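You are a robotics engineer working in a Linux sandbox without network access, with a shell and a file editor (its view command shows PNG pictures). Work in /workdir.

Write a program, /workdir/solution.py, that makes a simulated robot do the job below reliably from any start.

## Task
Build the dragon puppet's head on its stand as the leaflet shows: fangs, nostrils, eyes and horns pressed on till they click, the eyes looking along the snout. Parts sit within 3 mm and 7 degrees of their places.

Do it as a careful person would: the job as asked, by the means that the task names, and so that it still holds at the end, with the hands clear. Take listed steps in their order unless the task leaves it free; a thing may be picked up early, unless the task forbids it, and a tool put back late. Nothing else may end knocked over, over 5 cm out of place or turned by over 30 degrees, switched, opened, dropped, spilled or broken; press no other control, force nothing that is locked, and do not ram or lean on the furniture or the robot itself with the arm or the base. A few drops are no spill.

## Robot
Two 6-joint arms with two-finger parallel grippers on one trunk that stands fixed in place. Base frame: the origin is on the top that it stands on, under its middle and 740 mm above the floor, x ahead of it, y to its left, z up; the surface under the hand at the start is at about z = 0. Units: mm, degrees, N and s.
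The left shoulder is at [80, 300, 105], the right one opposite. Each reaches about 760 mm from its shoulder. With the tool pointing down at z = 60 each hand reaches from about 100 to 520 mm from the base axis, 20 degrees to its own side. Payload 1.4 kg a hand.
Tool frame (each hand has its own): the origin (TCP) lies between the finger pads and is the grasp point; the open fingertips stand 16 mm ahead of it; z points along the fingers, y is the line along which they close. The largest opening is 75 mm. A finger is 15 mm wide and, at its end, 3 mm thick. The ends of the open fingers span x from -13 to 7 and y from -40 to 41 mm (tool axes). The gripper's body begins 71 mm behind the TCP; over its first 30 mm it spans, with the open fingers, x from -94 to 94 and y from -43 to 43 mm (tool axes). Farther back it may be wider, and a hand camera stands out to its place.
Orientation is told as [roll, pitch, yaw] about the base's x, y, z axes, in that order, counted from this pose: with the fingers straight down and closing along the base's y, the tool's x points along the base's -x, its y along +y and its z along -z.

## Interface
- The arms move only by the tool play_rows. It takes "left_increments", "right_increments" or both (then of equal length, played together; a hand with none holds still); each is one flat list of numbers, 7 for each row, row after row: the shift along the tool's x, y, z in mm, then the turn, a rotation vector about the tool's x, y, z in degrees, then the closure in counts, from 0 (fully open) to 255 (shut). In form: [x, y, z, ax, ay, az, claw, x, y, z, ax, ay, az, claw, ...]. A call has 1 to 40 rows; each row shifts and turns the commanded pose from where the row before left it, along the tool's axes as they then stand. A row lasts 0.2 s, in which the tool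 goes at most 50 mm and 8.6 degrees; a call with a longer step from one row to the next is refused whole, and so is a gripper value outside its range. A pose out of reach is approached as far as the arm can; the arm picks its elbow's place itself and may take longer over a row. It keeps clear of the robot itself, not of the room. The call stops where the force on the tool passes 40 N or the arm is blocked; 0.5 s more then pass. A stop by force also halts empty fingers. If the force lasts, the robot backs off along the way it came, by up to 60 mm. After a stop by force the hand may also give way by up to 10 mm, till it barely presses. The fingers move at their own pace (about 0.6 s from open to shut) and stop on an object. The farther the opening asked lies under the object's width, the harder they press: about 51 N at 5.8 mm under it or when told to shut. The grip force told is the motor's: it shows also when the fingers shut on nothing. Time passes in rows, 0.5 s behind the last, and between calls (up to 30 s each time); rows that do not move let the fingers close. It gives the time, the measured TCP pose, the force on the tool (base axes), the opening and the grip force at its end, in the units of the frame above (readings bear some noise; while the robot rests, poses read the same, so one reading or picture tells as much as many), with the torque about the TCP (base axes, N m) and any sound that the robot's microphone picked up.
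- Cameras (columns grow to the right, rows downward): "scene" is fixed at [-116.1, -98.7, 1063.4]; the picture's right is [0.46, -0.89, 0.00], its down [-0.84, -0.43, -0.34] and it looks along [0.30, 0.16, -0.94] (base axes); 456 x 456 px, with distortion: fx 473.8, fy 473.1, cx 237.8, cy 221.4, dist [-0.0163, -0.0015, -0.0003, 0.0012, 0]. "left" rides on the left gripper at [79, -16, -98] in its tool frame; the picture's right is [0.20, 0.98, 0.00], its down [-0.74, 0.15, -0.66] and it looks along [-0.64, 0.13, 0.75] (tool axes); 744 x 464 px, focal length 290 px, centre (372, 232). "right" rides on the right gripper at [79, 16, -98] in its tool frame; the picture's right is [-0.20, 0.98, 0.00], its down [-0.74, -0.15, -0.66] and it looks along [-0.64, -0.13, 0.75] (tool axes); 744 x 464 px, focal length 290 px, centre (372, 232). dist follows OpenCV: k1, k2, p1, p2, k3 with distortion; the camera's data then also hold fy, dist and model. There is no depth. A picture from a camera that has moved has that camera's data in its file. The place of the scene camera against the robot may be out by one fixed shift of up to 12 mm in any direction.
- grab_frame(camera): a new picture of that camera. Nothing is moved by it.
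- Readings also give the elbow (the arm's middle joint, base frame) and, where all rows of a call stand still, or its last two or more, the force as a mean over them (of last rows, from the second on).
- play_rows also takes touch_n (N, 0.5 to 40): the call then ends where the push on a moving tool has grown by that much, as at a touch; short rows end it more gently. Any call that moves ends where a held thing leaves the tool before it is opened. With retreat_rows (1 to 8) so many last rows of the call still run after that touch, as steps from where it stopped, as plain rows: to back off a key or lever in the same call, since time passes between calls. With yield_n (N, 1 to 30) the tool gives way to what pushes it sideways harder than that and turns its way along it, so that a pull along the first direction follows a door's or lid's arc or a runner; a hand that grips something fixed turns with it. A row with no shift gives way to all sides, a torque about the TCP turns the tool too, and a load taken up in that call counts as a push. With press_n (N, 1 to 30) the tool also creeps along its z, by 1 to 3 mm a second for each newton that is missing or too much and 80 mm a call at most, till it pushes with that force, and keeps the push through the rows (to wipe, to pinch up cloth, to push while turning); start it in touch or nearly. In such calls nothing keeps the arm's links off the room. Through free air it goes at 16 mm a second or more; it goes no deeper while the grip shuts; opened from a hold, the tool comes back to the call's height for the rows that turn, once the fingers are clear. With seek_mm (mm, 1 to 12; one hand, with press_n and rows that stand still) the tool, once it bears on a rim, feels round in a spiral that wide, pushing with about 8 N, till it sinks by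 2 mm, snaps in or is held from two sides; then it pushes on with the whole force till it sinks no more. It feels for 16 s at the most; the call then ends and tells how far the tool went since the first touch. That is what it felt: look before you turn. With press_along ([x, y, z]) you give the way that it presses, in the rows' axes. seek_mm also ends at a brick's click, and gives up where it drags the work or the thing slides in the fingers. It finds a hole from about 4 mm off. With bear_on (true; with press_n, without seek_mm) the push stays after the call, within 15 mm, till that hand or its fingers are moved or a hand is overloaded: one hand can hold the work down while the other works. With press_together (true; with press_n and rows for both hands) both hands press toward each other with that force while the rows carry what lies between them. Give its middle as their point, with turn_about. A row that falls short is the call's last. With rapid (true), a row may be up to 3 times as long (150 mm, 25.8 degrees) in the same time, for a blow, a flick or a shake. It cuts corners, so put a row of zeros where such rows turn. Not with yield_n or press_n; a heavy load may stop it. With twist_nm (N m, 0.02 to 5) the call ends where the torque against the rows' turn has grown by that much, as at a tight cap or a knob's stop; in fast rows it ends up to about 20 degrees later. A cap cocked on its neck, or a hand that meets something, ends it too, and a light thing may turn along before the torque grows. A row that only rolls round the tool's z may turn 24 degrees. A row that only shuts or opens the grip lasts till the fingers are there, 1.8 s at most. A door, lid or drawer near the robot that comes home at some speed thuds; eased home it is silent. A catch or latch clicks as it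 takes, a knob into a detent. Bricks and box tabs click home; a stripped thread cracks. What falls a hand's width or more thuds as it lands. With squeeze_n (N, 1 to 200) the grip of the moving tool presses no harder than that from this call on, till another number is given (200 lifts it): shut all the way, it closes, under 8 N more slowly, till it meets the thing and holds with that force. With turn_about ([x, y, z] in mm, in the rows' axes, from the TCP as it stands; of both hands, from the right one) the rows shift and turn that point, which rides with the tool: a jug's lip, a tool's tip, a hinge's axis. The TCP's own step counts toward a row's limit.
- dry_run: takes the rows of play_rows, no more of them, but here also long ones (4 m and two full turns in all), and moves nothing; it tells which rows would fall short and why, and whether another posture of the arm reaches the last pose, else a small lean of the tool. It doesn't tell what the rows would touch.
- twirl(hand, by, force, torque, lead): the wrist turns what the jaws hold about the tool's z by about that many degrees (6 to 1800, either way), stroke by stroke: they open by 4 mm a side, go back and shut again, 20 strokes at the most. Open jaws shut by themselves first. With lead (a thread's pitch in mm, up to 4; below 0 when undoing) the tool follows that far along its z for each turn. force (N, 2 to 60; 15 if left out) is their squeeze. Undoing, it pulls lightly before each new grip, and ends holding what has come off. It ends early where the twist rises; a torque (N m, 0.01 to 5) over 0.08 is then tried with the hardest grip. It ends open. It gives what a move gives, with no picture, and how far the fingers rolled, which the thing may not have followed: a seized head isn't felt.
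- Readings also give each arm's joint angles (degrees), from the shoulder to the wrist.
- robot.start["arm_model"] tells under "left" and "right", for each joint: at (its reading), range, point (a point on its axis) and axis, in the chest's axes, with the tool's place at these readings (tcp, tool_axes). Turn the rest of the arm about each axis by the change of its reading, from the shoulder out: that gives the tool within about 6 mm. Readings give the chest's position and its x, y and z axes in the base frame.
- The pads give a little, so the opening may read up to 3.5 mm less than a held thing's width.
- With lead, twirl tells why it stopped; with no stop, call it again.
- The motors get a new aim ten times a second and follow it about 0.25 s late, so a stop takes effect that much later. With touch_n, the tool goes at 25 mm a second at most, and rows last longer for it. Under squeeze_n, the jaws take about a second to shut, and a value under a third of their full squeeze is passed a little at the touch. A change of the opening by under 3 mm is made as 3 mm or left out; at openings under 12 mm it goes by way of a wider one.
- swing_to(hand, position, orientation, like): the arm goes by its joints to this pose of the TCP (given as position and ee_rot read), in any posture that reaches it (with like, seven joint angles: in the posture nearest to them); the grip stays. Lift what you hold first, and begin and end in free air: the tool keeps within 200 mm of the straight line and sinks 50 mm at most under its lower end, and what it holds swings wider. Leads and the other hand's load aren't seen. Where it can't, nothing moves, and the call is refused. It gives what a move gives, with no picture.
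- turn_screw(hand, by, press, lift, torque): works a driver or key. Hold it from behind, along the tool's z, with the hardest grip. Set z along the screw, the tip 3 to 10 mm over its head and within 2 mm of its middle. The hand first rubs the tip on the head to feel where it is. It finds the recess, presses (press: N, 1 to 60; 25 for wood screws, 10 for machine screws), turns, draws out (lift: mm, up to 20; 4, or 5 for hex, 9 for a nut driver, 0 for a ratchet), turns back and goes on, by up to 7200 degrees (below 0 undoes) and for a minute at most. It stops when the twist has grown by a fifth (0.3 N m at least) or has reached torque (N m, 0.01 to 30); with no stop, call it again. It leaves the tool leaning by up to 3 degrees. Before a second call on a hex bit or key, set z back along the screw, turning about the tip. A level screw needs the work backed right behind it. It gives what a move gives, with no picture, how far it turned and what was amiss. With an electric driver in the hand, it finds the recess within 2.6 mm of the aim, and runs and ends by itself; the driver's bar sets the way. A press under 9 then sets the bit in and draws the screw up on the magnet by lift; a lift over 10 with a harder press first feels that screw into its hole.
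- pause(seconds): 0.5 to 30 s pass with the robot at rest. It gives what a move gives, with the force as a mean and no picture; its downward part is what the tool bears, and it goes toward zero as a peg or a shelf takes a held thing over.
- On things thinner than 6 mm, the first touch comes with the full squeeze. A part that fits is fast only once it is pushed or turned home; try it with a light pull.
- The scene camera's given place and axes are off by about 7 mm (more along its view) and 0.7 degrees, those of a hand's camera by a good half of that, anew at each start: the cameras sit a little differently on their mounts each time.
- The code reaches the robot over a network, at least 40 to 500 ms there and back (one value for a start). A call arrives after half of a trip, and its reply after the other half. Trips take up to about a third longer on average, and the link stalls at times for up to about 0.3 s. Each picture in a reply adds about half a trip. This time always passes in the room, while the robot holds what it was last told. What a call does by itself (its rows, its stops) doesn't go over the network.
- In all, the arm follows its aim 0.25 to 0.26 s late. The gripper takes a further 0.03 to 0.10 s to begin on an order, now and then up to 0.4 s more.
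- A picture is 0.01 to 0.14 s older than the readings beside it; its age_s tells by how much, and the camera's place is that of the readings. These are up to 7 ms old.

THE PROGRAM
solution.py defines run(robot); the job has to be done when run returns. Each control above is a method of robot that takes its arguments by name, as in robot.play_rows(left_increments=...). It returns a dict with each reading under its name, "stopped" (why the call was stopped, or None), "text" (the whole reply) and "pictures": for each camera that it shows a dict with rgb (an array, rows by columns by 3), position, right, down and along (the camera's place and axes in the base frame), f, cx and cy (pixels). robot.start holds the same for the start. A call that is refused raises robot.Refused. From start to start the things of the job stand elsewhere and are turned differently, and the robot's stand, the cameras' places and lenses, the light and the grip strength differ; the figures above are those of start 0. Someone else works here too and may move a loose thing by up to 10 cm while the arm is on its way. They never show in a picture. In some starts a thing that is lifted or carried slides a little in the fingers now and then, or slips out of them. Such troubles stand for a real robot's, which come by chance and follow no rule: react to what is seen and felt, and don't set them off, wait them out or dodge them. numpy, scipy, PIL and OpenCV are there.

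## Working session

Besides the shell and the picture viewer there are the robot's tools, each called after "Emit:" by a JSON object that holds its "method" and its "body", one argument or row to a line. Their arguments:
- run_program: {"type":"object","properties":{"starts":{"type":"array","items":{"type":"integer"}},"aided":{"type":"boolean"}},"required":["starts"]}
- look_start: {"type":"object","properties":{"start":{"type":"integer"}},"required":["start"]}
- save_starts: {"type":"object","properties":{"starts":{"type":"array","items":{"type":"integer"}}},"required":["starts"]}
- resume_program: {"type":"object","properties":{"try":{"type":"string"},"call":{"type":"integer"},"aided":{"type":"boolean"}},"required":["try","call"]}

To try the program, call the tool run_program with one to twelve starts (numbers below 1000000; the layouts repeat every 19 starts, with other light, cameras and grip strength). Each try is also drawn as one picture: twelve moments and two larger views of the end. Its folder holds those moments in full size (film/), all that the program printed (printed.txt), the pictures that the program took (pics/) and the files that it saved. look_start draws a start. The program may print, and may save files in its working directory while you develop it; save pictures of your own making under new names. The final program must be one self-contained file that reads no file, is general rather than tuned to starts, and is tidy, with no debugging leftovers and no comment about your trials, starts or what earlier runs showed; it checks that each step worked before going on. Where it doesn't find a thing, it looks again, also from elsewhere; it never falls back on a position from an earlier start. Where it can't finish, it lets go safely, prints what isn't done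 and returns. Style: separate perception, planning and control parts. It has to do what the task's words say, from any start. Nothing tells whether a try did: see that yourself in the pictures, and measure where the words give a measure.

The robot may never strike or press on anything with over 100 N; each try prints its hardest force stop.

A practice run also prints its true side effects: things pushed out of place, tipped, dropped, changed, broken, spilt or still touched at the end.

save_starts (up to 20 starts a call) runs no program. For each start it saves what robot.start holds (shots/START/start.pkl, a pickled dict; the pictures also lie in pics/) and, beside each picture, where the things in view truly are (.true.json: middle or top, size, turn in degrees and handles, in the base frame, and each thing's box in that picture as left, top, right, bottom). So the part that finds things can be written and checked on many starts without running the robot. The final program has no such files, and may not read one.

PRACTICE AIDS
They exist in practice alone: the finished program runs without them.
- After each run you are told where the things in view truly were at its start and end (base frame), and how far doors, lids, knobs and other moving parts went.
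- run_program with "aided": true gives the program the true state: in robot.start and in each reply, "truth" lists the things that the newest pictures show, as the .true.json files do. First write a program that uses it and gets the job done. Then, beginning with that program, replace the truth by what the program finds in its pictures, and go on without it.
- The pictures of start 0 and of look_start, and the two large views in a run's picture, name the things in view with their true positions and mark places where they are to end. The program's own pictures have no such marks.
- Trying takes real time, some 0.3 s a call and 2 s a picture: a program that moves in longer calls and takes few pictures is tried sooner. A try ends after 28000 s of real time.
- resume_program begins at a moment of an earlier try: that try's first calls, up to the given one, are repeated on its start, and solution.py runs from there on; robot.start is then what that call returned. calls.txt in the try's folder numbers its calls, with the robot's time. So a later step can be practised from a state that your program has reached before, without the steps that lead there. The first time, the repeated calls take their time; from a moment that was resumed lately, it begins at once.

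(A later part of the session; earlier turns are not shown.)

```bash
cd /workdir && cat src/d_fitting.py src/e_world.py
```

```text
# ======================================================================
# Perception: fitting outlines to the edges in pictures
# ======================================================================

class Unknown:
    """Numbers to be estimated, with what is believed of them beforehand."""

    def __init__(self, spread, expected=0.0):
        spread = np.asarray(spread, float)
        self.weight = np.diag(spread ** -2.0)
        self.expected = expected + np.zeros(len(spread))
        self.value = self.expected.copy()
        self.covariance = np.diag(spread ** 2.0)

    def hold(self, loosening):
        """Takes the estimate as the belief from now on, less sure by the given spread."""
        self.expected = self.value.copy()
        self.weight = np.linalg.inv(self.covariance + np.diag(np.square(loosening)))


def twists(axes, points):
    """Motion (turn, shift of the origin) for one degree about each axis through its point."""
    return np.radians(np.vstack([axes.T, np.cross(points, axes).T]))


def slides(axes):
    return np.vstack([np.zeros((3, len(axes))), axes.T])


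class Frame:
    """A pose that may ride on a parent, and may be off by an unknown turn about a pivot and a shift."""

    def __init__(self, nominal, error=None, pivot=(0, 0, 0), parent=None):
        self.nominal, self.error, self.parent = nominal, error, parent
        self.pivot = apply(nominal, pivot)

    def local(self):
        if self.error is None:
            return self.nominal
        return shifted(turned_about(self.nominal, turn(self.error.value[:3]), self.pivot), self.error.value[3:])

    def pose(self):
        return self.local() if self.parent is None else self.parent.pose() @ self.local()

    def rates(self):
        """For each unknown, how the frame moves with it."""
        out = [] if self.parent is None else self.parent.rates()
        if self.error is not None:
            above = np.eye(4) if self.parent is None else self.parent.pose()
            axes = above[:3, :3].T
            pivot = apply(above, self.pivot + self.error.value[3:])
            out = out + [(self.error, np.hstack([twists(axes, pivot), slides(axes)]))]
        return out


class ArmErrors:
    """How an arm and its camera truly lie against their readings."""

    def __init__(self, side, mount):
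        self.side, self.mount = side, mount
        self.offsets = Unknown([1.5, 1.5, 1.5, 4.0, 3.0, 6.0])
        self.footing = Unknown([1.0, 1.0, 0.01, 15.0, 15.0, 10.0])
        self.sag = Unknown([0.001, 0.02, 0.02, 0.08, 0.08, 0.001], [0, 0.04, 0.03, 0.25, 0.25, 0])
        self.slack = Unknown([0.05, 0.03, 0.001, 0.07, 0.07, 0.05], [0.11, 0.02, 0, 0.21, 0.2, 0.02])
        self.flange = Unknown([0.7, 0.7, 0.7])
        self.seating = Unknown([0.4, 0.4, 0.4, 3.0, 3.0, 3.0])
        self.ground = Frame(np.eye(4), self.footing, arm_base(side))
        self.unknowns = [self.offsets, self.footing, self.sag, self.slack, self.flange, self.seating]

    def loading(self, joints, headings=0.0):
        """Each joint's load, and to which side of its backlash (-1 to 1) the load or its last move has put it."""
        load = weight_torques(self.side, joints)
        return load, np.tanh(load / 0.25 - headings * np.array([3.0, 1.0, 0.0, 0.2, 0.2, 2.0]))

    def bend(self, load, lean):
        return self.offsets.value + self.sag.value * load + self.slack.value * lean

    def chain(self, true_joints):
        ground = self.ground.pose()
        tool, points, axes = forward(self.side, true_joints)
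        return ground @ tool @ pose(None, self.flange.value), apply(ground, points), axes @ ground[:3, :3].T

    def chain_at(self, joints):
        """Tool poses and joint places for readings of the joints."""
        return self.chain(joints + self.bend(*self.loading(joints)))

    def joints_for(self, tools):
        """The readings at which the tool truly has these poses."""
        true_joints = backward(self.side, inverse(self.ground.pose()) @ tools @ pose(None, -self.flange.value))
        return true_joints - self.bend(*self.loading(true_joints - self.offsets.value))


class ToolFrame:
    """The true pose of a tool at one reading of its joints."""

    def __init__(self, errors, joints, headings, spread=0.08):
        self.errors, self.joints = errors, joints
        self.load, self.lean = errors.loading(joints, headings)
        self.play = Unknown([spread] * 6)
        self.cache = None, None

    def chain(self):
        joints = self.joints + self.errors.bend(self.load, self.lean) + self.play.value
        key = np.r_[joints, self.errors.footing.value, self.errors.flange.value].tobytes()
        if self.cache[0] != key:
            self.cache = key, self.errors.chain(joints)
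        return self.cache[1]

    def pose(self):
        return self.chain()[0]

    def rates(self):
        tool, points, axes = self.chain()
        e, joint = self.errors, twists(axes, points)
        return e.ground.rates() + [(e.offsets, joint), (e.sag, joint * self.load), (e.slack, joint * self.lean),
                                   (e.flange, slides(tool[:3, :3].T)), (self.play, joint)]


class Body:
    """A shape at a place."""

    def __init__(self, kind, shape, frame):
        self.kind, self.shape, self.frame = kind, shape, frame

    def pose(self):
        return self.frame.pose()

    def centre(self):
        return apply(self.pose(), self.shape.centre)


def tint(colour):
    """Redness and blueness against green, and brightness, all as logarithms."""
    log = np.log(colour + 4.0)
    return np.stack([log[..., 0] - log[..., 1], log[..., 2] - log[..., 1], np.log(colour.mean(-1) + 4.0)], -1)


def likeness(tints, paint):
    """How much (0 to 1) tints look like a paint."""
    red, blue, slant, along, across, darkest, brightest = PAINTS[paint]
    a, b = tints[..., 0] - red, tints[..., 1] - blue
    cos, sin = math.cos(math.radians(slant)), math.sin(math.radians(slant))
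    light = tints[..., 2]
    beyond = np.maximum(0, np.maximum(math.log(darkest) - light, light - math.log(brightest)))
    distance = ((a * cos + b * sin) / along) ** 2 + ((b * cos - a * sin) / across) ** 2 + (beyond / 0.15) ** 2
    return 1 / (1 + (distance / 6) ** 3)


class View:
    """A picture with its camera's frame and the bodies that were there when it was taken."""

    def __init__(self, image, focal, middle, frame, bodies=(), tool=None):
        self.image, self.focal, self.middle = image, focal, np.asarray(middle, float)
        self.frame, self.bodies, self.tool = frame, list(bodies), tool
        self.size = np.array(image.shape[1::-1])

    def eye(self):
        return self.frame.pose()[:3, 3]

    def project(self, points, camera=None):
        """Pixels and depths of points."""
        camera = self.frame.pose() if camera is None else camera
        local = (np.asarray(points, float) - camera[:3, 3]) @ camera[:3, :3]
        return self.focal * local[..., :2] / np.maximum(local[..., 2:], 1.0) + self.middle, local[..., 2]

    def rays(self, pixels):
        flat = (np.asarray(pixels, float) - self.middle) / self.focal
        return unit(np.concatenate([flat, np.ones_like(flat[..., :1])], -1) @ self.frame.pose()[:3, :3].T)

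    def on_level(self, pixels, height):
        """Where the rays through pixels meet a height."""
        rays, eye = self.rays(pixels), self.eye()
        return eye + rays * ((height - eye[2]) / np.minimum(rays[..., 2:], -1e-3))

    def frames(self, pixels, depth, border=4):
        return (depth > 15) & (pixels >= border).all(-1) & (pixels < self.size - 1 - border).all(-1)

    def colours(self, pixels):
        shape = pixels.shape[:-1]
        if not pixels.size:
            return np.zeros(shape + (3,), np.float32)
        maps = pixels.reshape(-1, shape[-1], 2).astype(np.float32)
        return cv2.remap(self.image, maps, None, cv2.INTER_LINEAR, borderMode=cv2.BORDER_REPLICATE).reshape(shape + (3,))


def hidden(eye, points, placed, skip=None, owners=None):
    """Which points cannot be seen from eye; placed lists (shape, pose). A point's own hull is passed over."""
    out = np.zeros(len(points), bool)
    lengths = norm(points - eye)
    rays = (points - eye) / lengths[:, None]

    def near(centre, radius):
        along = np.clip(rays @ (centre - eye), 0, lengths)
        return norm(eye + rays * along[:, None] - centre) < radius

    for index, (shape, frame) in enumerate(placed):
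        close = near(apply(frame, shape.centre), shape.radius) & ~out
        if not close.any():
            continue
        back = inverse(frame)
        local, local_eye = apply(back, points), apply(back, eye)
        for number, hull in enumerate(shape.hulls):
            test = close & ~out
            if len(shape.hulls) > 1:
                test &= near(apply(frame, hull.centre), hull.radius)
            if index == skip:
                test &= owners != number
            if test.any():
                out[test] = hull.blocks(local_eye, local[test])
    return out


class Outline:
    """Points on the visible outline of a body in a view, and the picture's edges next to them."""

    def __init__(self, view, body, placed, spacing=3.0, most=260):
        self.view, self.body = view, body
        camera, frame = view.frame.pose(), body.pose()
        eye = apply(inverse(frame), camera[:3, 3])
        features = body.shape.hulls + body.shape.marks
        pieces = [feature.outline(eye) + (number,) for number, feature in enumerate(features) if feature.paint]
        start, end, inside = (np.vstack([piece[k] for piece in pieces]) for k in range(3))
        owner = np.concatenate([np.full(len(piece[0]), piece[3]) for piece in pieces])
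        sight = (start + end) / 2 - eye
        lengths = view.focal * norm(np.cross(end - start, sight)) / np.maximum((sight * sight).sum(1), 100.0)
        lengths = np.where(lengths > 120, np.sqrt(120 * lengths), lengths)
        total = np.cumsum(lengths)
        step = max(spacing, total[-1] / most) if len(total) else spacing
        along = np.arange(step / 2, total[-1] if len(total) else 0, step)
        edge = np.searchsorted(total, along)
        share = 1 - (total[edge] - along) / lengths[edge]
        start, end, inside, owner = start[edge], end[edge], inside[edge], owner[edge]
        local = start + (end - start) * share[:, None]
        outward = unit(np.cross(end - start, local - eye))
        outward *= np.where(((local - inside) * outward).sum(1) < 0, -1, 1)[:, None]
        points, outward = apply(frame, local), outward @ frame[:3, :3].T
        pixels, depth = view.project(points, camera)
        keep = np.nonzero(view.frames(pixels, depth))[0]
        self.framed = len(keep)
        if len(keep):
            sight = camera[:3, 3] - points[keep]
            lifted = points[keep] + 1.2 * unit(sight)
            aside = outward[keep] * (1.6 * depth[keep] / view.focal)[:, None]
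            own = next((k for k, (shape, other) in enumerate(placed)
                        if shape is body.shape and np.array_equal(other, frame)), None)
            on_mark = (owner[keep] >= len(body.shape.hulls))[:, None]
            covered = hidden(camera[:3, 3], np.vstack([lifted + aside * ~on_mark, lifted - aside * ~on_mark]),
                             placed, own, np.tile(owner[keep], 2))
            keep = keep[~covered.reshape(2, -1).any(0)]
        self.start, self.end, self.share = start[keep], end[keep], share[keep]
        self.local, self.owner, self.pixels = local[keep], owner[keep], pixels[keep]
        self.normals = unit((outward[keep] @ camera[:3, :3])[:, :2])
        self.paints = np.array([feature.paint or "" for feature in features])[self.owner]
        self.offsets, self.trust = np.zeros(len(keep)), np.zeros(len(keep))

    def search(self, width):
        """Finds, across the outline, the likeliest edge that has the body's paint on its inner side."""
        if not len(self.local):
            return self
        grain = 0.5 if width < 7 else 1.0
        steps = np.arange(-math.ceil(width) - 3, math.ceil(width) + 3.01, grain)
        lines = self.pixels[:, None] + self.normals[:, None] * steps[:, None]
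        along = (self.normals @ [[0, 1], [-1, 0]])[:, None] * 0.8
        colour = sum(self.view.colours(lines + k * along) for k in (-1, 0, 1)) / 3
        one, two = int(1 / grain), int(2 / grain)
        change = np.zeros_like(colour)
        change[:, one:-one] = colour[:, 2 * one:] - colour[:, :-2 * one]
        grey = change.mean(-1, keepdims=True)
        strength = np.sqrt(0.7 * grey[..., 0] ** 2 + ((change - grey) ** 2).sum(-1))
        tints, like = tint(colour), np.zeros(strength.shape)
        for paint in set(self.paints):
            like[self.paints == paint] = likeness(tints[self.paints == paint], paint)
        core = slice(two, -two)
        inner = np.maximum(like[:, :-2 * two], like[:, two - one:-two - one] * 0.5)
        outer = like[:, 2 * two:]
        contrast = strength[:, core] / (colour[:, core].mean(-1) + 40)
        peak = ((strength[:, core] >= strength[:, two - 1:-two - 1])
                & (strength[:, core] > strength[:, two + 1:len(steps) - two + 1]))
        quality = peak * inner * (1 - 0.6 * outer) * contrast ** 2 / (contrast ** 2 + 0.1 ** 2)
        best = (quality * np.exp(-0.5 * (steps[core] / (0.7 * width)) ** 2)).argmax(1)
        rows = np.arange(len(best))
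        low, mid, high = (strength[rows, best + two + k * one] for k in (-1, 0, 1))
        self.offsets = steps[best + two] + np.clip(0.5 * (low - high) / np.minimum(low - 2 * mid + high, -1e-6), -0.6, 0.6)
        self.trust = np.where(quality[rows, best] > 0.12, quality[rows, best], 0)
        self.targets = self.pixels + self.normals * self.offsets[:, None]
        return self

    def misfit(self):
        """How far the outline lies beyond the edges (pixels), and how that grows as the body moves."""
        camera = self.view.frame.pose()
        points = apply(self.body.pose(), self.local)
        pixels, depth = self.view.project(points, camera)
        flat = (pixels - self.view.middle) / self.view.focal
        pull = np.c_[self.normals, -(self.normals * flat).sum(1)] * (self.view.focal / np.maximum(depth, 1))[:, None]
        pull = pull @ camera[:3, :3].T
        return ((pixels - self.targets) * self.normals).sum(1), np.c_[np.cross(points, pull), pull]

    def agreeing(self, within=1.2):
        return (self.trust > 0) & (np.abs(self.offsets) < within)


def outlines(view, bodies, width, **options):
    """The searched outlines of those bodies that show in the view."""
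    placed = [(body.shape, body.pose()) for body in view.bodies]
    camera, out = view.frame.pose(), []
    for body in bodies:
        if body not in view.bodies:
            continue
        local = apply(inverse(camera), body.centre())
        if (np.abs(local[:2]) - 1.6 * body.shape.radius < local[2] * view.size / view.focal * 0.55).all():
            outline = Outline(view, body, placed, **options)
            if len(outline.local):
                out.append(outline.search(width))
    return out


class Equations:
    """Normal equations of a least-squares step in some unknowns."""

    def __init__(self, unknowns):
        self.unknowns = list({id(unknown): unknown for unknown in unknowns}.values())
        ends = np.cumsum([0] + [len(unknown.value) for unknown in self.unknowns])
        self.slots = {id(u): slice(a, b) for u, a, b in zip(self.unknowns, ends, ends[1:])}
        self.matrix, self.gradient = np.zeros((ends[-1], ends[-1])), np.zeros(ends[-1])
        for unknown in self.unknowns:
            slot = self.slots[id(unknown)]
            self.matrix[slot, slot] = unknown.weight
            self.gradient[slot] = unknown.weight @ (unknown.value - unknown.expected)

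    def motion(self, frame):
        out = np.zeros((6, len(self.gradient)))
        for unknown, rate in frame.rates():
            if id(unknown) in self.slots:
                out[:, self.slots[id(unknown)]] += rate
        return out

    def add(self, misfit, rows, weights, motion):
        used = np.nonzero(np.abs(motion).max(0) > 1e-9)[0]
        motion, weighted = motion[:, used], rows.T * weights
        self.matrix[np.ix_(used, used)] += motion.T @ (weighted @ rows) @ motion
        self.gradient[used] += motion.T @ (weighted @ misfit)

    def solve(self):
        covariance = np.linalg.inv(self.matrix)
        step = -covariance @ self.gradient
        for unknown in self.unknowns:
            slot = self.slots[id(unknown)]
            unknown.value = unknown.value + step[slot]
            unknown.covariance = covariance[slot, slot]


def edge_weights(outline, misfit, scale):
    """Weights of an outline's edges. Their errors are alike, so many count for less than their number."""
    weights = outline.trust / (1 + (misfit / scale) ** 2) ** 2
    return weights / (0.35 ** 2 + 0.1 * scale ** 2) / (1 + weights.sum() / 60)


def adjust(views, bodies, unknowns, widths=(6, 4, 2.5, 2), **options):
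    """Moves the unknowns till the outlines of the bodies lie on the edges of the views."""
    found = []
    for width in widths:
        found = [outline for view in views for outline in outlines(view, bodies, width, **options)]
        for scale in (width, 0.6 * width, 0.4 * width):
            equations = Equations(unknowns)
            cameras = {id(view): equations.motion(view.frame) for view in views}
            for outline in found:
                misfit, rows = outline.misfit()
                motion = equations.motion(outline.body.frame) - cameras[id(outline.view)]
                equations.add(misfit, rows, edge_weights(outline, misfit, scale), motion)
            equations.solve()
    for outline in found:
        outline.offsets = -outline.misfit()[0]
    return found


# ======================================================================
# Perception: what is known of the workplace
# ======================================================================

def camera_pose(picture):
    u, _, v = np.linalg.svd(np.stack([picture["right"], picture["down"], picture["along"]], 1))
    return pose(u @ v, picture["position"])


def read_pose(reply, side):
    rotation = Rotation.from_euler("xyz", reply[side + "_ee_rot"], degrees=True).as_matrix()
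    return pose(rotation @ TOOL_DOWN, reply[side + "_position"])


def fixed(kind, shape, frame):
    return Body(kind, shape, Frame(frame))


def hand_bodies(tool, opening):
    return ([Body("finger", FINGERS[s], Frame(pose(None, s * opening / 2 * Y), parent=tool)) for s in (1, -1)]
            + [Body("arm", PALM, Frame(np.eye(4), parent=tool))])


def link_bodies(tool):
    points = tool.chain()[1]
    return [fixed("arm", shape, pose(turn_onto(Z, end - start), start))
            for shape, start, end in zip(LINKS, points[1:4], points[2:5])]


def arm_bodies(tool, opening):
    camera = Body("arm", CAMERA_BOX[tool.errors.side], Frame(np.eye(4), parent=tool))
    return hand_bodies(tool, opening) + link_bodies(tool) + [camera]


def grid(*ranges):
    return np.stack(np.meshgrid(*ranges, indexing="ij"), -1)


def leaning_board(width, height, thickness):
    return block(0, thickness, -width / 2, width / 2, 0, height)


def agreement(found):
    """The share of the outlines that lies on edges of the right paint."""
    return sum((o.trust * o.agreeing()).sum() for o in found) / (2 + sum(len(o.trust) for o in found))


def find_mat(view):
    """The mat's pose from a picture that shows most of it."""
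    def painted(points, paint):
        pixels, depth = view.project(points)
        return likeness(tint(view.colours(pixels)), paint) * view.frames(pixels, depth)

    cell = 4.0
    flat = grid(np.arange(0, 760, cell), np.arange(-800, 800, cell), [MAT_TOP])[:, :, 0]
    blue = cv2.morphologyEx((painted(flat, "blue") > 0.5).astype(np.uint8), cv2.MORPH_OPEN, np.ones((9, 9)))
    if blue.sum() * cell ** 2 < 1.2 * MAT_HALF.prod():
        raise Trouble("the mat is not in sight")
    middle, best = flat[blue > 0].mean(0), []
    for yaw in range(-30, 31, 2):
        points = middle + (flat - [380, 0, MAT_TOP]) @ turn(yaw * Z).T
        fit = cv2.blur(painted(points, "blue") - 0.5 * painted(points, "wood") - 0.05,
                       tuple(int(2 * half / cell) for half in MAT_HALF[::-1]))
        best.append((fit.max(), yaw, points[np.unravel_index(fit.argmax(), fit.shape)]))
    _, yaw, centre = max(best, key=lambda option: option[0])
    mat = Body("mat", SHAPES["mat"], Frame(pose(turn(yaw * Z), centre), Unknown([0.01, 0.01, 3, 20, 20, 0.01])))
    view.bodies = [mat]
    adjust([view], [mat], [mat.frame.error], (8, 5, 3))
    mat.frame = Frame(mat.pose(), Unknown([0.001, 0.001, 0.6, 8, 8, 0.001]))
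    return mat


class World:
    """The things on the table and the arms' errors, as far as the pictures have told."""

    def __init__(self, start):
        self.errors = {side: ArmErrors(side, inverse(read_pose(start, side)) @ camera_pose(start["pictures"][side]))
                       for side in SIDES}
        self.gains = {camera: np.ones(3, np.float32) for camera in SIDES + ("scene",)}
        self.furniture = [fixed("table", SHAPES["table"], np.eye(4)), fixed("arm", MAST, np.eye(4))]
        self.pedestals = {side: fixed("arm", PEDESTAL, pose(None, arm_base(side) * [1, 1, 0])) for side in SIDES}
        self.mat = self.stand = None
        self.landmarks, self.unexplored, self.loose, self.built = [], [], [], []
        self.held = {side: None for side in SIDES}

    def things(self):
        return self.furniture + self.landmarks + self.loose + self.built

    def tool(self, arm):
        return ToolFrame(self.errors[arm.side], arm.joints, arm.headings)

    def space(self, arm, other, without=()):
        """What an arm has to keep clear of while the other one stays put."""
        bodies = self.things() + self.unexplored + [self.pedestals[other.side]]
        bodies += arm_bodies(self.tool(other), other.opening)
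        return Space(self.errors[arm.side], [body for body in bodies if body not in without])

    def image(self, camera, picture):
        return cv2.GaussianBlur(picture["rgb"].astype(np.float32), (0, 0), 0.6) * self.gains[camera]

    def scene_view(self, picture):
        lens = np.array([[picture["f"], 0, picture["cx"]], [0, picture["f"], picture["cy"]], [0, 0, 1]])
        image = cv2.undistort(self.image("scene", picture), lens, np.asarray(picture.get("dist", np.zeros(5))))
        return View(image, picture["f"], lens[:2, 2] - 0.5, Frame(camera_pose(picture)))

    def hand_view(self, picture, arm, other):
        errors, tool = self.errors[arm.side], self.tool(arm)
        view = View(self.image(arm.side, picture), picture["f"], (picture["cx"] - 0.5, picture["cy"] - 0.5),
                    Frame(errors.mount, errors.seating, parent=tool), tool=tool)
        view.hand = hand_bodies(tool, arm.opening)
        view.robot = (view.hand + link_bodies(tool)[:2] + arm_bodies(self.tool(other), other.opening)
                      + list(self.pedestals.values()))
        view.bodies = self.things() + view.robot
        return view
```

```bash
cd /workdir && cat src/f_space.py src/h_control.py src/i_job.py; cat build.sh devlog.py tail_survey.py sim0.py mont.py dev.py
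```

```text
# ======================================================================
# Planning: keeping clear, paths and viewpoints
# ======================================================================

RANDOM = np.random.default_rng(0)
FAR = 36.0
ROOMY = 14.0


@functools.cache
def finger_balls(s):
    tip = np.vstack([block(-4.5, 6.8, 0, 2.6 * s, FINGERTIP, FINGERTIP), block(-34, 7, 0, 8.4 * s, -18, -18)])
    end = np.vstack([block(-4.5, 6.8, 0, 2.6 * s, FINGERTIP, FINGERTIP), block(-18, 7, 0, 5.3 * s, 0, 0)])
    rest = [level(hull.skin(20), 2.5) for hull in FINGERS[s].hulls[1:]]
    return np.vstack([level(Hull(end).skin(4.5), 0.0), level(Hull(tip).skin(10), 0.0)] + rest)


def hand_balls(side, opening):
    fingers = [finger_balls(s) + [0, s * opening / 2, 0, 0] for s in (1, -1)]
    return np.vstack(fingers + [PALM.balls(26, 6.0), CAMERA_BOX[side].balls(22, 5.0)])


def load_balls(shape, in_hand):
    balls = shape.balls(max(5.0, round(shape.radius / 7)), 0.0)
    return level(apply(in_hand, balls[:, :3]), 0.0)


def from_segment(points, start, end):
    along = (end - start)[:, None]
    offset = points - start[:, None]
    share = np.clip((offset * along).sum(-1) / (along * along).sum(-1), 0, 1)
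    return norm(offset - along * share[..., None])


class Space:
    """The things that one arm has to keep clear of."""

    def __init__(self, errors, bodies):
        self.errors, self.boxes = errors, []
        for body in bodies:
            frame = body.pose()
            for hull in body.shape.hulls:
                centre, extent = apply(frame, hull.centre), np.abs(frame[:3, :3]) @ hull.half
                self.boxes.append((centre, frame[:3, :3], hull.half, hull.rounding, extent))
        self.centres = np.array([box[0] for box in self.boxes])
        self.extents = np.array([box[4] for box in self.boxes])

    def distances(self, points, limit=FAR):
        """Distance from each point to the nearest thing, up to a limit."""
        flat = points.reshape(-1, 3)
        out = np.full(len(flat), limit)
        low, high = self.centres - self.extents - limit, self.centres + self.extents + limit
        columns = np.ascontiguousarray(flat.T)
        for index in np.nonzero((low < columns.max(1)).all(1) & (high > columns.min(1)).all(1))[0]:
            near = np.nonzero((columns[2] < high[index, 2]) & (columns[1] > low[index, 1]) & (columns[1] < high[index, 1])
                              & (columns[0] > low[index, 0]) & (columns[0] < high[index, 0]))[0]
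            if len(near):
                centre, axes, half, rounding, _ = self.boxes[index]
                x, y, z = (np.abs((flat[near] - centre) @ axes) - half + [rounding, rounding, 0]).T
                side = np.hypot(np.maximum(x, 0), np.maximum(y, 0)) + np.minimum(np.maximum(x, y), 0) - rounding
                distance = np.hypot(np.maximum(side, 0), np.maximum(z, 0)) + np.minimum(np.maximum(side, z), 0)
                out[near] = np.minimum(out[near], distance)
        return out.reshape(points.shape[:-1])

    def clearance(self, joints, opening, load=np.zeros((0, 4))):
        """The least gap of the arm, its hand and its load for each row of joint readings."""
        joints = np.atleast_2d(joints)
        if not len(joints):
            return np.zeros(0)
        tool, points, axes = self.errors.chain_at(joints)
        base, shoulder, elbow, wrist, hand, _ = np.moveaxis(points, 1, 0)
        balls = np.vstack([hand_balls(self.errors.side, opening), load])
        centres = balls[:, :3] @ tool[:, :3, :3].transpose(0, 2, 1) + tool[:, None, :3, 3]
        gaps = [(self.distances(centres) - balls[:, 3]).min(1)]
        links = [shoulder + (elbow - shoulder) * k for k in np.linspace(0.4, 1, 5)]
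        links += [elbow + (wrist - elbow) * k for k in np.linspace(0.15, 1, 7)]
        links += [(wrist + hand) / 2] + [hand + k * axes[:, 4] for k in (-35, 0, 35)]
        gaps.append(self.distances(np.stack(links, 1), FAR + 46).min(1) - 46)
        coarse = np.r_[np.arange(0, len(balls), 3)]
        for start, end, radius in ((base - 40 * Z, base + 10 * Z, 62), (base - 105 * Z, base, 50),
                                   (shoulder, elbow, 48), (elbow, elbow + 0.75 * (wrist - elbow), 34)):
            gaps.append(from_segment(centres[:, coarse], start, end).min(1) - radius)
        return np.min(gaps, 0)


LEVERS = np.array([7.0, 8.0, 7.0, 4.5, 3.5, 2.5])


def stretch(a, b):
    """About how far (mm) the arm's parts go between two postures."""
    return norm((a - b) * LEVERS)


def between(a, b, step):
    return a + (b - a) * np.linspace(0, 1, int(stretch(a, b) / step) + 2)[:, None]


def find_path(space, start, goal, opening, load=np.zeros((0, 4)), room=ROOMY):
    """Corners of a clear path of the joints. Near its ends it may be as tight as they are."""
    ends = np.array([start, goal])
    tight = np.minimum(space.clearance(ends, opening, load) - 1.0, room)

    def clear(a, b):
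        joints = between(a, b, 14)
        needed = np.minimum(room, (tight + 0.06 * stretch(joints[:, None], ends)).min(1))
        return all((space.clearance(joints[k::4], opening, load) > needed[k::4]).all() for k in (2, 0, 1, 3))

    if clear(start, goal):
        return [start, goal]
    trees = [[(start, None)], [(goal, None)]]

    def grow(tree, towards, most):
        node = tree[int(np.argmin(stretch(np.array([node[0] for node in tree]), towards)))]
        distance = stretch(node[0], towards)
        joints = node[0] + (towards - node[0]) * min(1.0, most / max(distance, 1e-6))
        if not clear(node[0], joints):
            return None
        tree.append((joints, node))
        return tree[-1]

    def trace(node):
        return [] if node is None else trace(node[1]) + [node[0]]

    for attempt in range(1200):
        tree, other = trees[attempt % 2], trees[1 - attempt % 2]
        centre = tree[0][0] + (other[0][0] - tree[0][0]) * RANDOM.random() ** 2 + [0, -10, -5, -5, 0, 0]
        towards = np.clip(centre + RANDOM.normal(size=6) * RANDOM.uniform(4, 40), JOINT_LOW + 3, JOINT_HIGH - 3)
        new = grow(tree, towards, RANDOM.uniform(40, 320))
        met = new and grow(other, new[0], np.inf)
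        if met:
            path = trace(new) + trace(met)[-2::-1]
            return shortened(path if attempt % 2 == 0 else path[::-1], clear)
    raise Trouble("no clear path")


def shortened(path, clear):
    out, index = [path[0]], 0
    while index < len(path) - 1:
        index = next(k for k in range(len(path) - 1, index, -1) if k == index + 1 or clear(path[index], path[k]))
        out.append(path[index])
    return out


def reachable(joints, margin=3.0):
    return joint_margin(joints) > margin


def viewpoints(errors, targets, distances, flattest, count=12000):
    """Joint readings at which the hand's camera has one of the targets in the open part of its picture."""
    rise = RANDOM.uniform(math.sin(math.radians(flattest)), 1, count)
    bearing = RANDOM.uniform(0, 2 * math.pi, count)
    back = np.c_[np.sqrt(1 - rise ** 2)[:, None] * np.c_[np.cos(bearing), np.sin(bearing)], rise]
    ray = np.c_[RANDOM.uniform(-0.55, 0.55, count), RANDOM.uniform(-0.55, -0.3, count), np.ones(count)]
    axes = frames_along(-back, RANDOM.normal(size=(count, 3))) @ frames_along(ray, X).transpose(0, 2, 1)
    eyes = targets[RANDOM.integers(len(targets), size=count)] + back * RANDOM.uniform(*distances, count)[:, None]
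    cameras = poses(axes, eyes)
    joints = errors.joints_for(cameras @ inverse(errors.mount))
    good = reachable(joints, 5) & (joints[:, 2] > 36)
    return joints[good], cameras[good]


def in_open_view(cameras, points):
    """For each camera and point, whether it lies in the part of the picture that the hand leaves open."""
    local = (points - cameras[:, None, :3, 3]) @ cameras[:, :3, :3]
    across, down = (local[..., k] / np.maximum(local[..., 2], 1) for k in (0, 1))
    return (local[..., 2] > 40) & (np.abs(across) < 1.2) & (down > -0.74) & (down < np.maximum(-0.2, np.abs(across) - 0.62))


def covering_views(spaces, cells, distances, times, most, room, seen_from=()):
    """A few postures (side, joints) from which each of the cells is seen the given number of times."""
    options = []
    for side, space in spaces.items():
        joints, cameras = (found[:350] for found in viewpoints(space.errors, cells, distances, 45))
        good = space.clearance(joints, 75) > room
        options += [(side, *pair) for pair in zip(joints[good], cameras[good])]
    if not options:
        return []
    cameras = np.array([option[2] for option in options])
    sight = cameras[:, None, :3, 3] - cells
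    worth = in_open_view(cameras, cells) * (unit(sight)[..., 2] > 0.5) * np.clip(2.6 - 1.6 * norm(sight) / distances[1], 0, 1)
    placed = [(body.shape, body.pose()) for body in seen_from]
    if placed:
        for row, camera in zip(worth, cameras):
            shown = np.nonzero(row)[0]
            row[shown[hidden(camera[:3, 3], cells[shown], placed)]] = 0
    count, chosen = np.zeros(len(cells)), []
    while len(chosen) < most:
        gain = worth @ np.clip(times - count, 0, None) ** 2
        best = gain.argmax()
        if gain[best] < 0.004 * len(cells):
            break
        chosen.append(options[best][:2])
        count += worth[best]
        alike = (unit(sight) * unit(sight[best])).sum(-1)
        worth = worth * np.where(worth[best] > 0, np.clip((1 - alike) / 0.1, 0, 1), 1)
    return chosen


# ======================================================================
# Control
# ======================================================================

STIFFNESS = np.radians([80.0, 80.0, 80.0, 10.0, 10.0, 10.0])
STICTION = np.array([0.15, 0.3, 0.3, 0.12, 0.15, 0.15])
FULL_OPENING = 75.0


class Rig:
    """The robot, with the newest readings of both arms."""

    def __init__(self, robot):
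        self.robot = robot
        self.arms = {side: Arm(self, side, robot.start) for side in SIDES}

    def call(self, control, **arguments):
        try:
            reply = getattr(self.robot, control)(**arguments)
        except self.robot.Refused as refusal:
            raise Trouble(f"{control} was refused: {refusal}") from refusal
        for arm in self.arms.values():
            arm.read(reply)
        return reply

    def picture(self, camera):
        return self.robot.grab_frame(camera=camera)["pictures"][camera]


class Arm:
    """One arm, driven by its joint angles. aim is where the motors were last told to go."""

    def __init__(self, rig, side, start):
        self.rig, self.side = rig, side
        self.joints = backward(side, read_pose(start, side))
        self.aim, self.turned_at = self.joints.copy(), self.joints.copy()
        self.headings, self.claw = np.zeros(6), 0.0
        self.lags = {1: STICTION.copy(), -1: -STICTION}
        self.sounds = []
        self.read(start)

    def read(self, reply):
        self.joints = backward(self.side, read_pose(reply, self.side))
        self.opening, self.force = reply[self.side + "_opening"], np.array(reply[self.side + "_contact_force"])
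        step = self.joints - self.turned_at
        moved = np.abs(step) > 0.07
        self.headings = np.where(moved, np.clip(self.headings + step / 0.12, -1, 1), self.headings)
        self.turned_at = np.where(moved, self.joints, self.turned_at)

    def play(self, aims, **options):
        """Sends one row for each aim. A stop leaves the aim about where the arm is, and is Trouble."""
        aims = np.clip(aims, JOINT_LOW - [0, 0, 8, 0, 6, 0], JOINT_HIGH + [0, 0, 0, 0, 6, 0])
        for first in range(0, len(aims), 40):
            tools = forward(self.side, np.vstack([self.aim, aims[first:first + 40]]))[0]
            steps = np.linalg.inv(tools[:-1]) @ tools[1:]
            rows = np.c_[steps[:, :3, 3], turn_vector(steps), np.full(len(steps), self.claw)]
            reply = self.rig.call("play_rows", **{self.side + "_increments": rows.ravel().tolist()}, **options)
            self.aim = aims[first:first + 40][-1]
            self.sounds += heard(reply)
            if reply["stopped"] or "out of reach" in reply["text"]:
                self.aim = self.joints.copy()
                raise Trouble(f"the {self.side} arm was stopped: {reply['stopped'] or 'out of reach'}")

    def paced(self, start, end, step, easing=0.0):
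        """Aims from start to end, at most step (mm) apart and closer near the ends."""
        fine = between(start, end, 2.0)
        tools = forward(self.side, fine)[0]
        relative = np.linalg.inv(tools[:-1]) @ tools[1:]
        length = np.max([norm(relative[:, :3, 3]), norm(turn_vector(relative)) * 5.5,
                         stretch(fine[:-1], fine[1:]) * 0.6], 0) + 1e-9
        along = np.cumsum(length) - length / 2
        pace = np.minimum(step, 6 + easing * np.minimum(along, along[-1] - along)) if easing else step
        clock = np.r_[0, np.cumsum(length / pace)]
        shares = np.interp(np.linspace(0, clock[-1], math.ceil(clock[-1]) + 1)[1:], clock, np.linspace(0, 1, len(fine)))
        return start + (end - start) * shares[:, None]

    def follow(self, path, step=42.0):
        """Goes along the corners of a path of the joints and comes to rest."""
        droop = (self.lags[1] + self.lags[-1]) / 2
        corners = [self.aim] + [joints + droop for joints in path[1:]]
        aims = [self.paced(a, b, step, 0.7) for a, b in zip(corners, corners[1:])]
        self.play(np.vstack(aims + [corners[-1]]))

    def grip(self, opening, **options):
        self.claw = float(np.clip(255 * (1 - opening / FULL_OPENING), 0, 255))
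        self.play(np.array([self.aim] * 3), **options)


def heard(reply):
    return [line for line in reply["text"].split("\n") if "sound" in line.lower()]


# ======================================================================
# The job
# ======================================================================

PARKED = np.array([-70.0, -15.0, 70.0, 70.0, 90.0, 0.0])


class Builder:
    """Puts the head together, step by step."""

    def __init__(self, robot):
        self.rig, self.world = Rig(robot), World(robot.start)
        self.arms = self.rig.arms

    def other(self, arm):
        return self.arms[OTHER[arm.side]]

    def space(self, arm, without=()):
        return self.world.space(arm, self.other(arm), without)

    def look(self, arm):
        return self.world.hand_view(self.rig.picture(arm.side), arm, self.other(arm))

    def travel(self, arm, goal, room=ROOMY):
        arm.follow(find_path(self.space(arm), arm.joints, goal, arm.opening, room=room))

    def tour(self, stops, room):
        """Takes a picture at each of the postures, one arm after the other."""
        views = []
        for side, arm in self.arms.items():
            left = [joints for whose, joints in stops if whose == side]
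            while left:
                goal = left.pop(int(np.argmin(stretch(np.array(left), arm.joints))))
                self.travel(arm, goal, room)
                views.append(self.look(arm))
            self.travel(arm, PARKED, room)
        return views

    def survey(self):
        world = self.world
        for arm in self.arms.values():
            raised = arm.joints - [0, 25, 0, 0, 0, 0]
            arm.follow([arm.joints, raised, PARKED])
        world.mat = find_mat(world.scene_view(self.rig.picture("scene")))
        world.landmarks.append(world.mat)
        mat = world.mat.pose()
        world.unexplored = [fixed("unknown", Shape([Hull(block(-230, 300, -700, 700, 0, 90))]), mat),
                            fixed("unknown", Shape([Hull(leaning_board(1400, 600, 200))]),
                                  mat @ pose(turn(22 * Y), [MAT_HALF[0], 0, -MAT_TOP]))]
        cells = apply(mat, grid(np.arange(-250, 190, 35.0), np.arange(-540, 541, 35.0), [0]).reshape(-1, 3))
        stops = covering_views({side: self.space(arm) for side, arm in self.arms.items()}, cells, (230, 330), 4, 22, 26)
        return self.tour(stops, 22)


def run(robot):
    Builder(robot).survey()
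#!/bin/sh
# usage: build.sh [dev tail]
cat src/*.py $@ > solution.py


import pickle
class Recorder:
    def __init__(s,robot): s._r=robot; s.start=robot.start; s.Refused=robot.Refused; s.log=[]
    def __getattr__(s,name):
        f=getattr(s._r,name)
        def g(**k):
            d=f(**k); s.log.append((name,k,d)); return d
        return g
def run(robot):
    r=Recorder(robot); b=Builder(r); shots=[]; look=b.look
    def lk(arm):
        v=look(arm); shots.append((r.log[-1][2],arm.side,{s:dict(side=s,joints=a.joints,headings=a.headings,opening=a.opening,aim=a.aim) for s,a in b.arms.items()})); return v
    b.look=lk; t=time.process_time()
    try: b.survey()
    finally:
        print('cpu',time.process_time()-t,len(shots),b.world.mat.pose()[:3,3])
        pickle.dump((r.start,[d for n,k,d in r.log if k.get('camera')=='scene'],shots),open('survey.pkl','wb'))
# kinematic stand-in for the robot: no physics, start pictures only
import glob,pickle,sys
for f in sorted(glob.glob('src/*.py')): exec(compile(open(f).read(),f,'exec'))
np.set_printoptions(suppress=True,linewidth=190,precision=2)
class Fake:
    class Refused(Exception): pass
    def __init__(s,k):
        s.start=pickle.load(open(f'shots/{k}/start.pkl','rb')); s.T={x:read_pose(s.start,x) for x in SIDES}; s.op={x:75. for x in SIDES}; s.rows=s.calls=s.pics=0
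    def reply(s):
        d=dict(stopped=None,text='')
        for x in SIDES:
            d[x+'_position']=s.T[x][:3,3].copy(); d[x+'_ee_rot']=Rotation.from_matrix(s.T[x][:3,:3]@TOOL_DOWN).as_euler('xyz',degrees=True); d[x+'_opening']=s.op[x]; d[x+'_contact_force']=[0,0,0]
        return d
    def play_rows(s,**k):
        s.calls+=1
        for x in SIDES:
            for r in np.reshape(k.get(x+'_increments',[]),(-1,7)):
                assert norm(r[:3])<50 and norm(r[3:6])<8.6,r
                s.T[x]=s.T[x]@pose(turn(r[3:6]),r[:3]); s.op[x]=75*(1-r[6]/255); s.rows+=1
        return s.reply()
    def grab_frame(s,camera): s.pics+=1; return dict(pictures=s.start['pictures'])
if __name__=='__main__':
    for k in map(int,sys.argv[1:]):
        r=Fake(k); t=time.time(); b=Builder(r); v=b.survey(); m=b.world.mat.pose()
        print(k,m[:3,3],turn_vector(m),[x.tool.errors.side[0] for x in v].count('l'),len(v),r.calls,r.rows,round(time.time()-t,1))
import sys,pickle,cv2,numpy as np
def mont(ims,cols,out='tmp/a.png',scale=1):
    ims=[cv2.resize(i,None,fx=scale,fy=scale,interpolation=cv2.INTER_AREA if scale<1 else cv2.INTER_CUBIC) for i in ims]
    h=max(i.shape[0] for i in ims);w=max(i.shape[1] for i in ims)
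    ims=[cv2.copyMakeBorder(i,0,h-i.shape[0],0,w-i.shape[1],cv2.BORDER_CONSTANT) for i in ims]
    while len(ims)%cols: ims.append(ims[0]*0)
    cv2.imwrite(out,np.vstack([np.hstack(ims[i:i+cols]) for i in range(0,len(ims),cols)]))
def up(rgb,g=1.0,label=None):
    im=np.ascontiguousarray(rgb[::-1,::-1,::-1])
    if g!=1: im=(255*(im/255.)**g).astype(np.uint8)
    if label is not None: cv2.putText(im,str(label),(5,25),0,0.8,(255,255,255),2)
    return im
def scat(x,y,c=None,title='',w=250,h=170,ylim=None):
    im=np.full((h,w,3),255,np.uint8); x=np.array(x,float);y=np.array(y,float)
    x0,x1=x.min()-1e-6,x.max()+1e-6; y0,y1=ylim or (y.min()-1e-6,y.max()+1e-6)
    for i in range(len(x)):
        cv2.circle(im,(int(10+(w-20)*(x[i]-x0)/(x1-x0)),int(h-18-(h-36)*(y[i]-y0)/(y1-y0))),2,(0,0,200) if c is not None and c[i]>0 else (200,0,0),-1)
    cv2.putText(im,f'{title} y {y0:.2f}..{y1:.2f}',(3,12),0,.4,(0,0,0));cv2.putText(im,f'{x0:.2f}..{x1:.2f}',(80,h-4),0,.4,(0,0,0));cv2.rectangle(im,(0,0),(w-1,h-1),(0,0,0))
    return im
import pickle,sys,os
for f in('src/a_geometry.py','src/b_solids.py','pkit.py','src/d_fitting.py'): exec(compile(open(f).read(),f,'exec'))
from mont import *
np.set_printoptions(suppress=True,linewidth=190,precision=2)
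def campose(p):
    u,_,v=np.linalg.svd(np.stack([p['right'],p['down'],p['along']],1)); return pose(u@v,p['position'])
def draw(view,found,s=2,crop=None):
    im=(255*(np.clip(view.image,0,255)/255.)**.7).astype(np.uint8)[:,:,::-1]; im=cv2.resize(im,None,fx=s,fy=s,interpolation=cv2.INTER_CUBIC)
    for o in found:
        if o.view is not view: continue
        px=view.project(apply(o.body.pose(),o.local))[0]
        for u,t,a in zip(px,o.trust,o.agreeing()):
            cv2.circle(im,tuple(np.round((u+.5)*s*4-2).astype(int)),3 if s<3 else 5,(0,255,0) if a else (0,255,255) if t>0 else (0,0,255),-1,cv2.LINE_AA,2)
    if crop is not None:
        c,r=crop; im=cv2.getRectSubPix(im,(2*r*s,2*r*s),tuple(float(x) for x in (np.array(c)+.5)*s))
    return np.ascontiguousarray(im[::-1,::-1])
```

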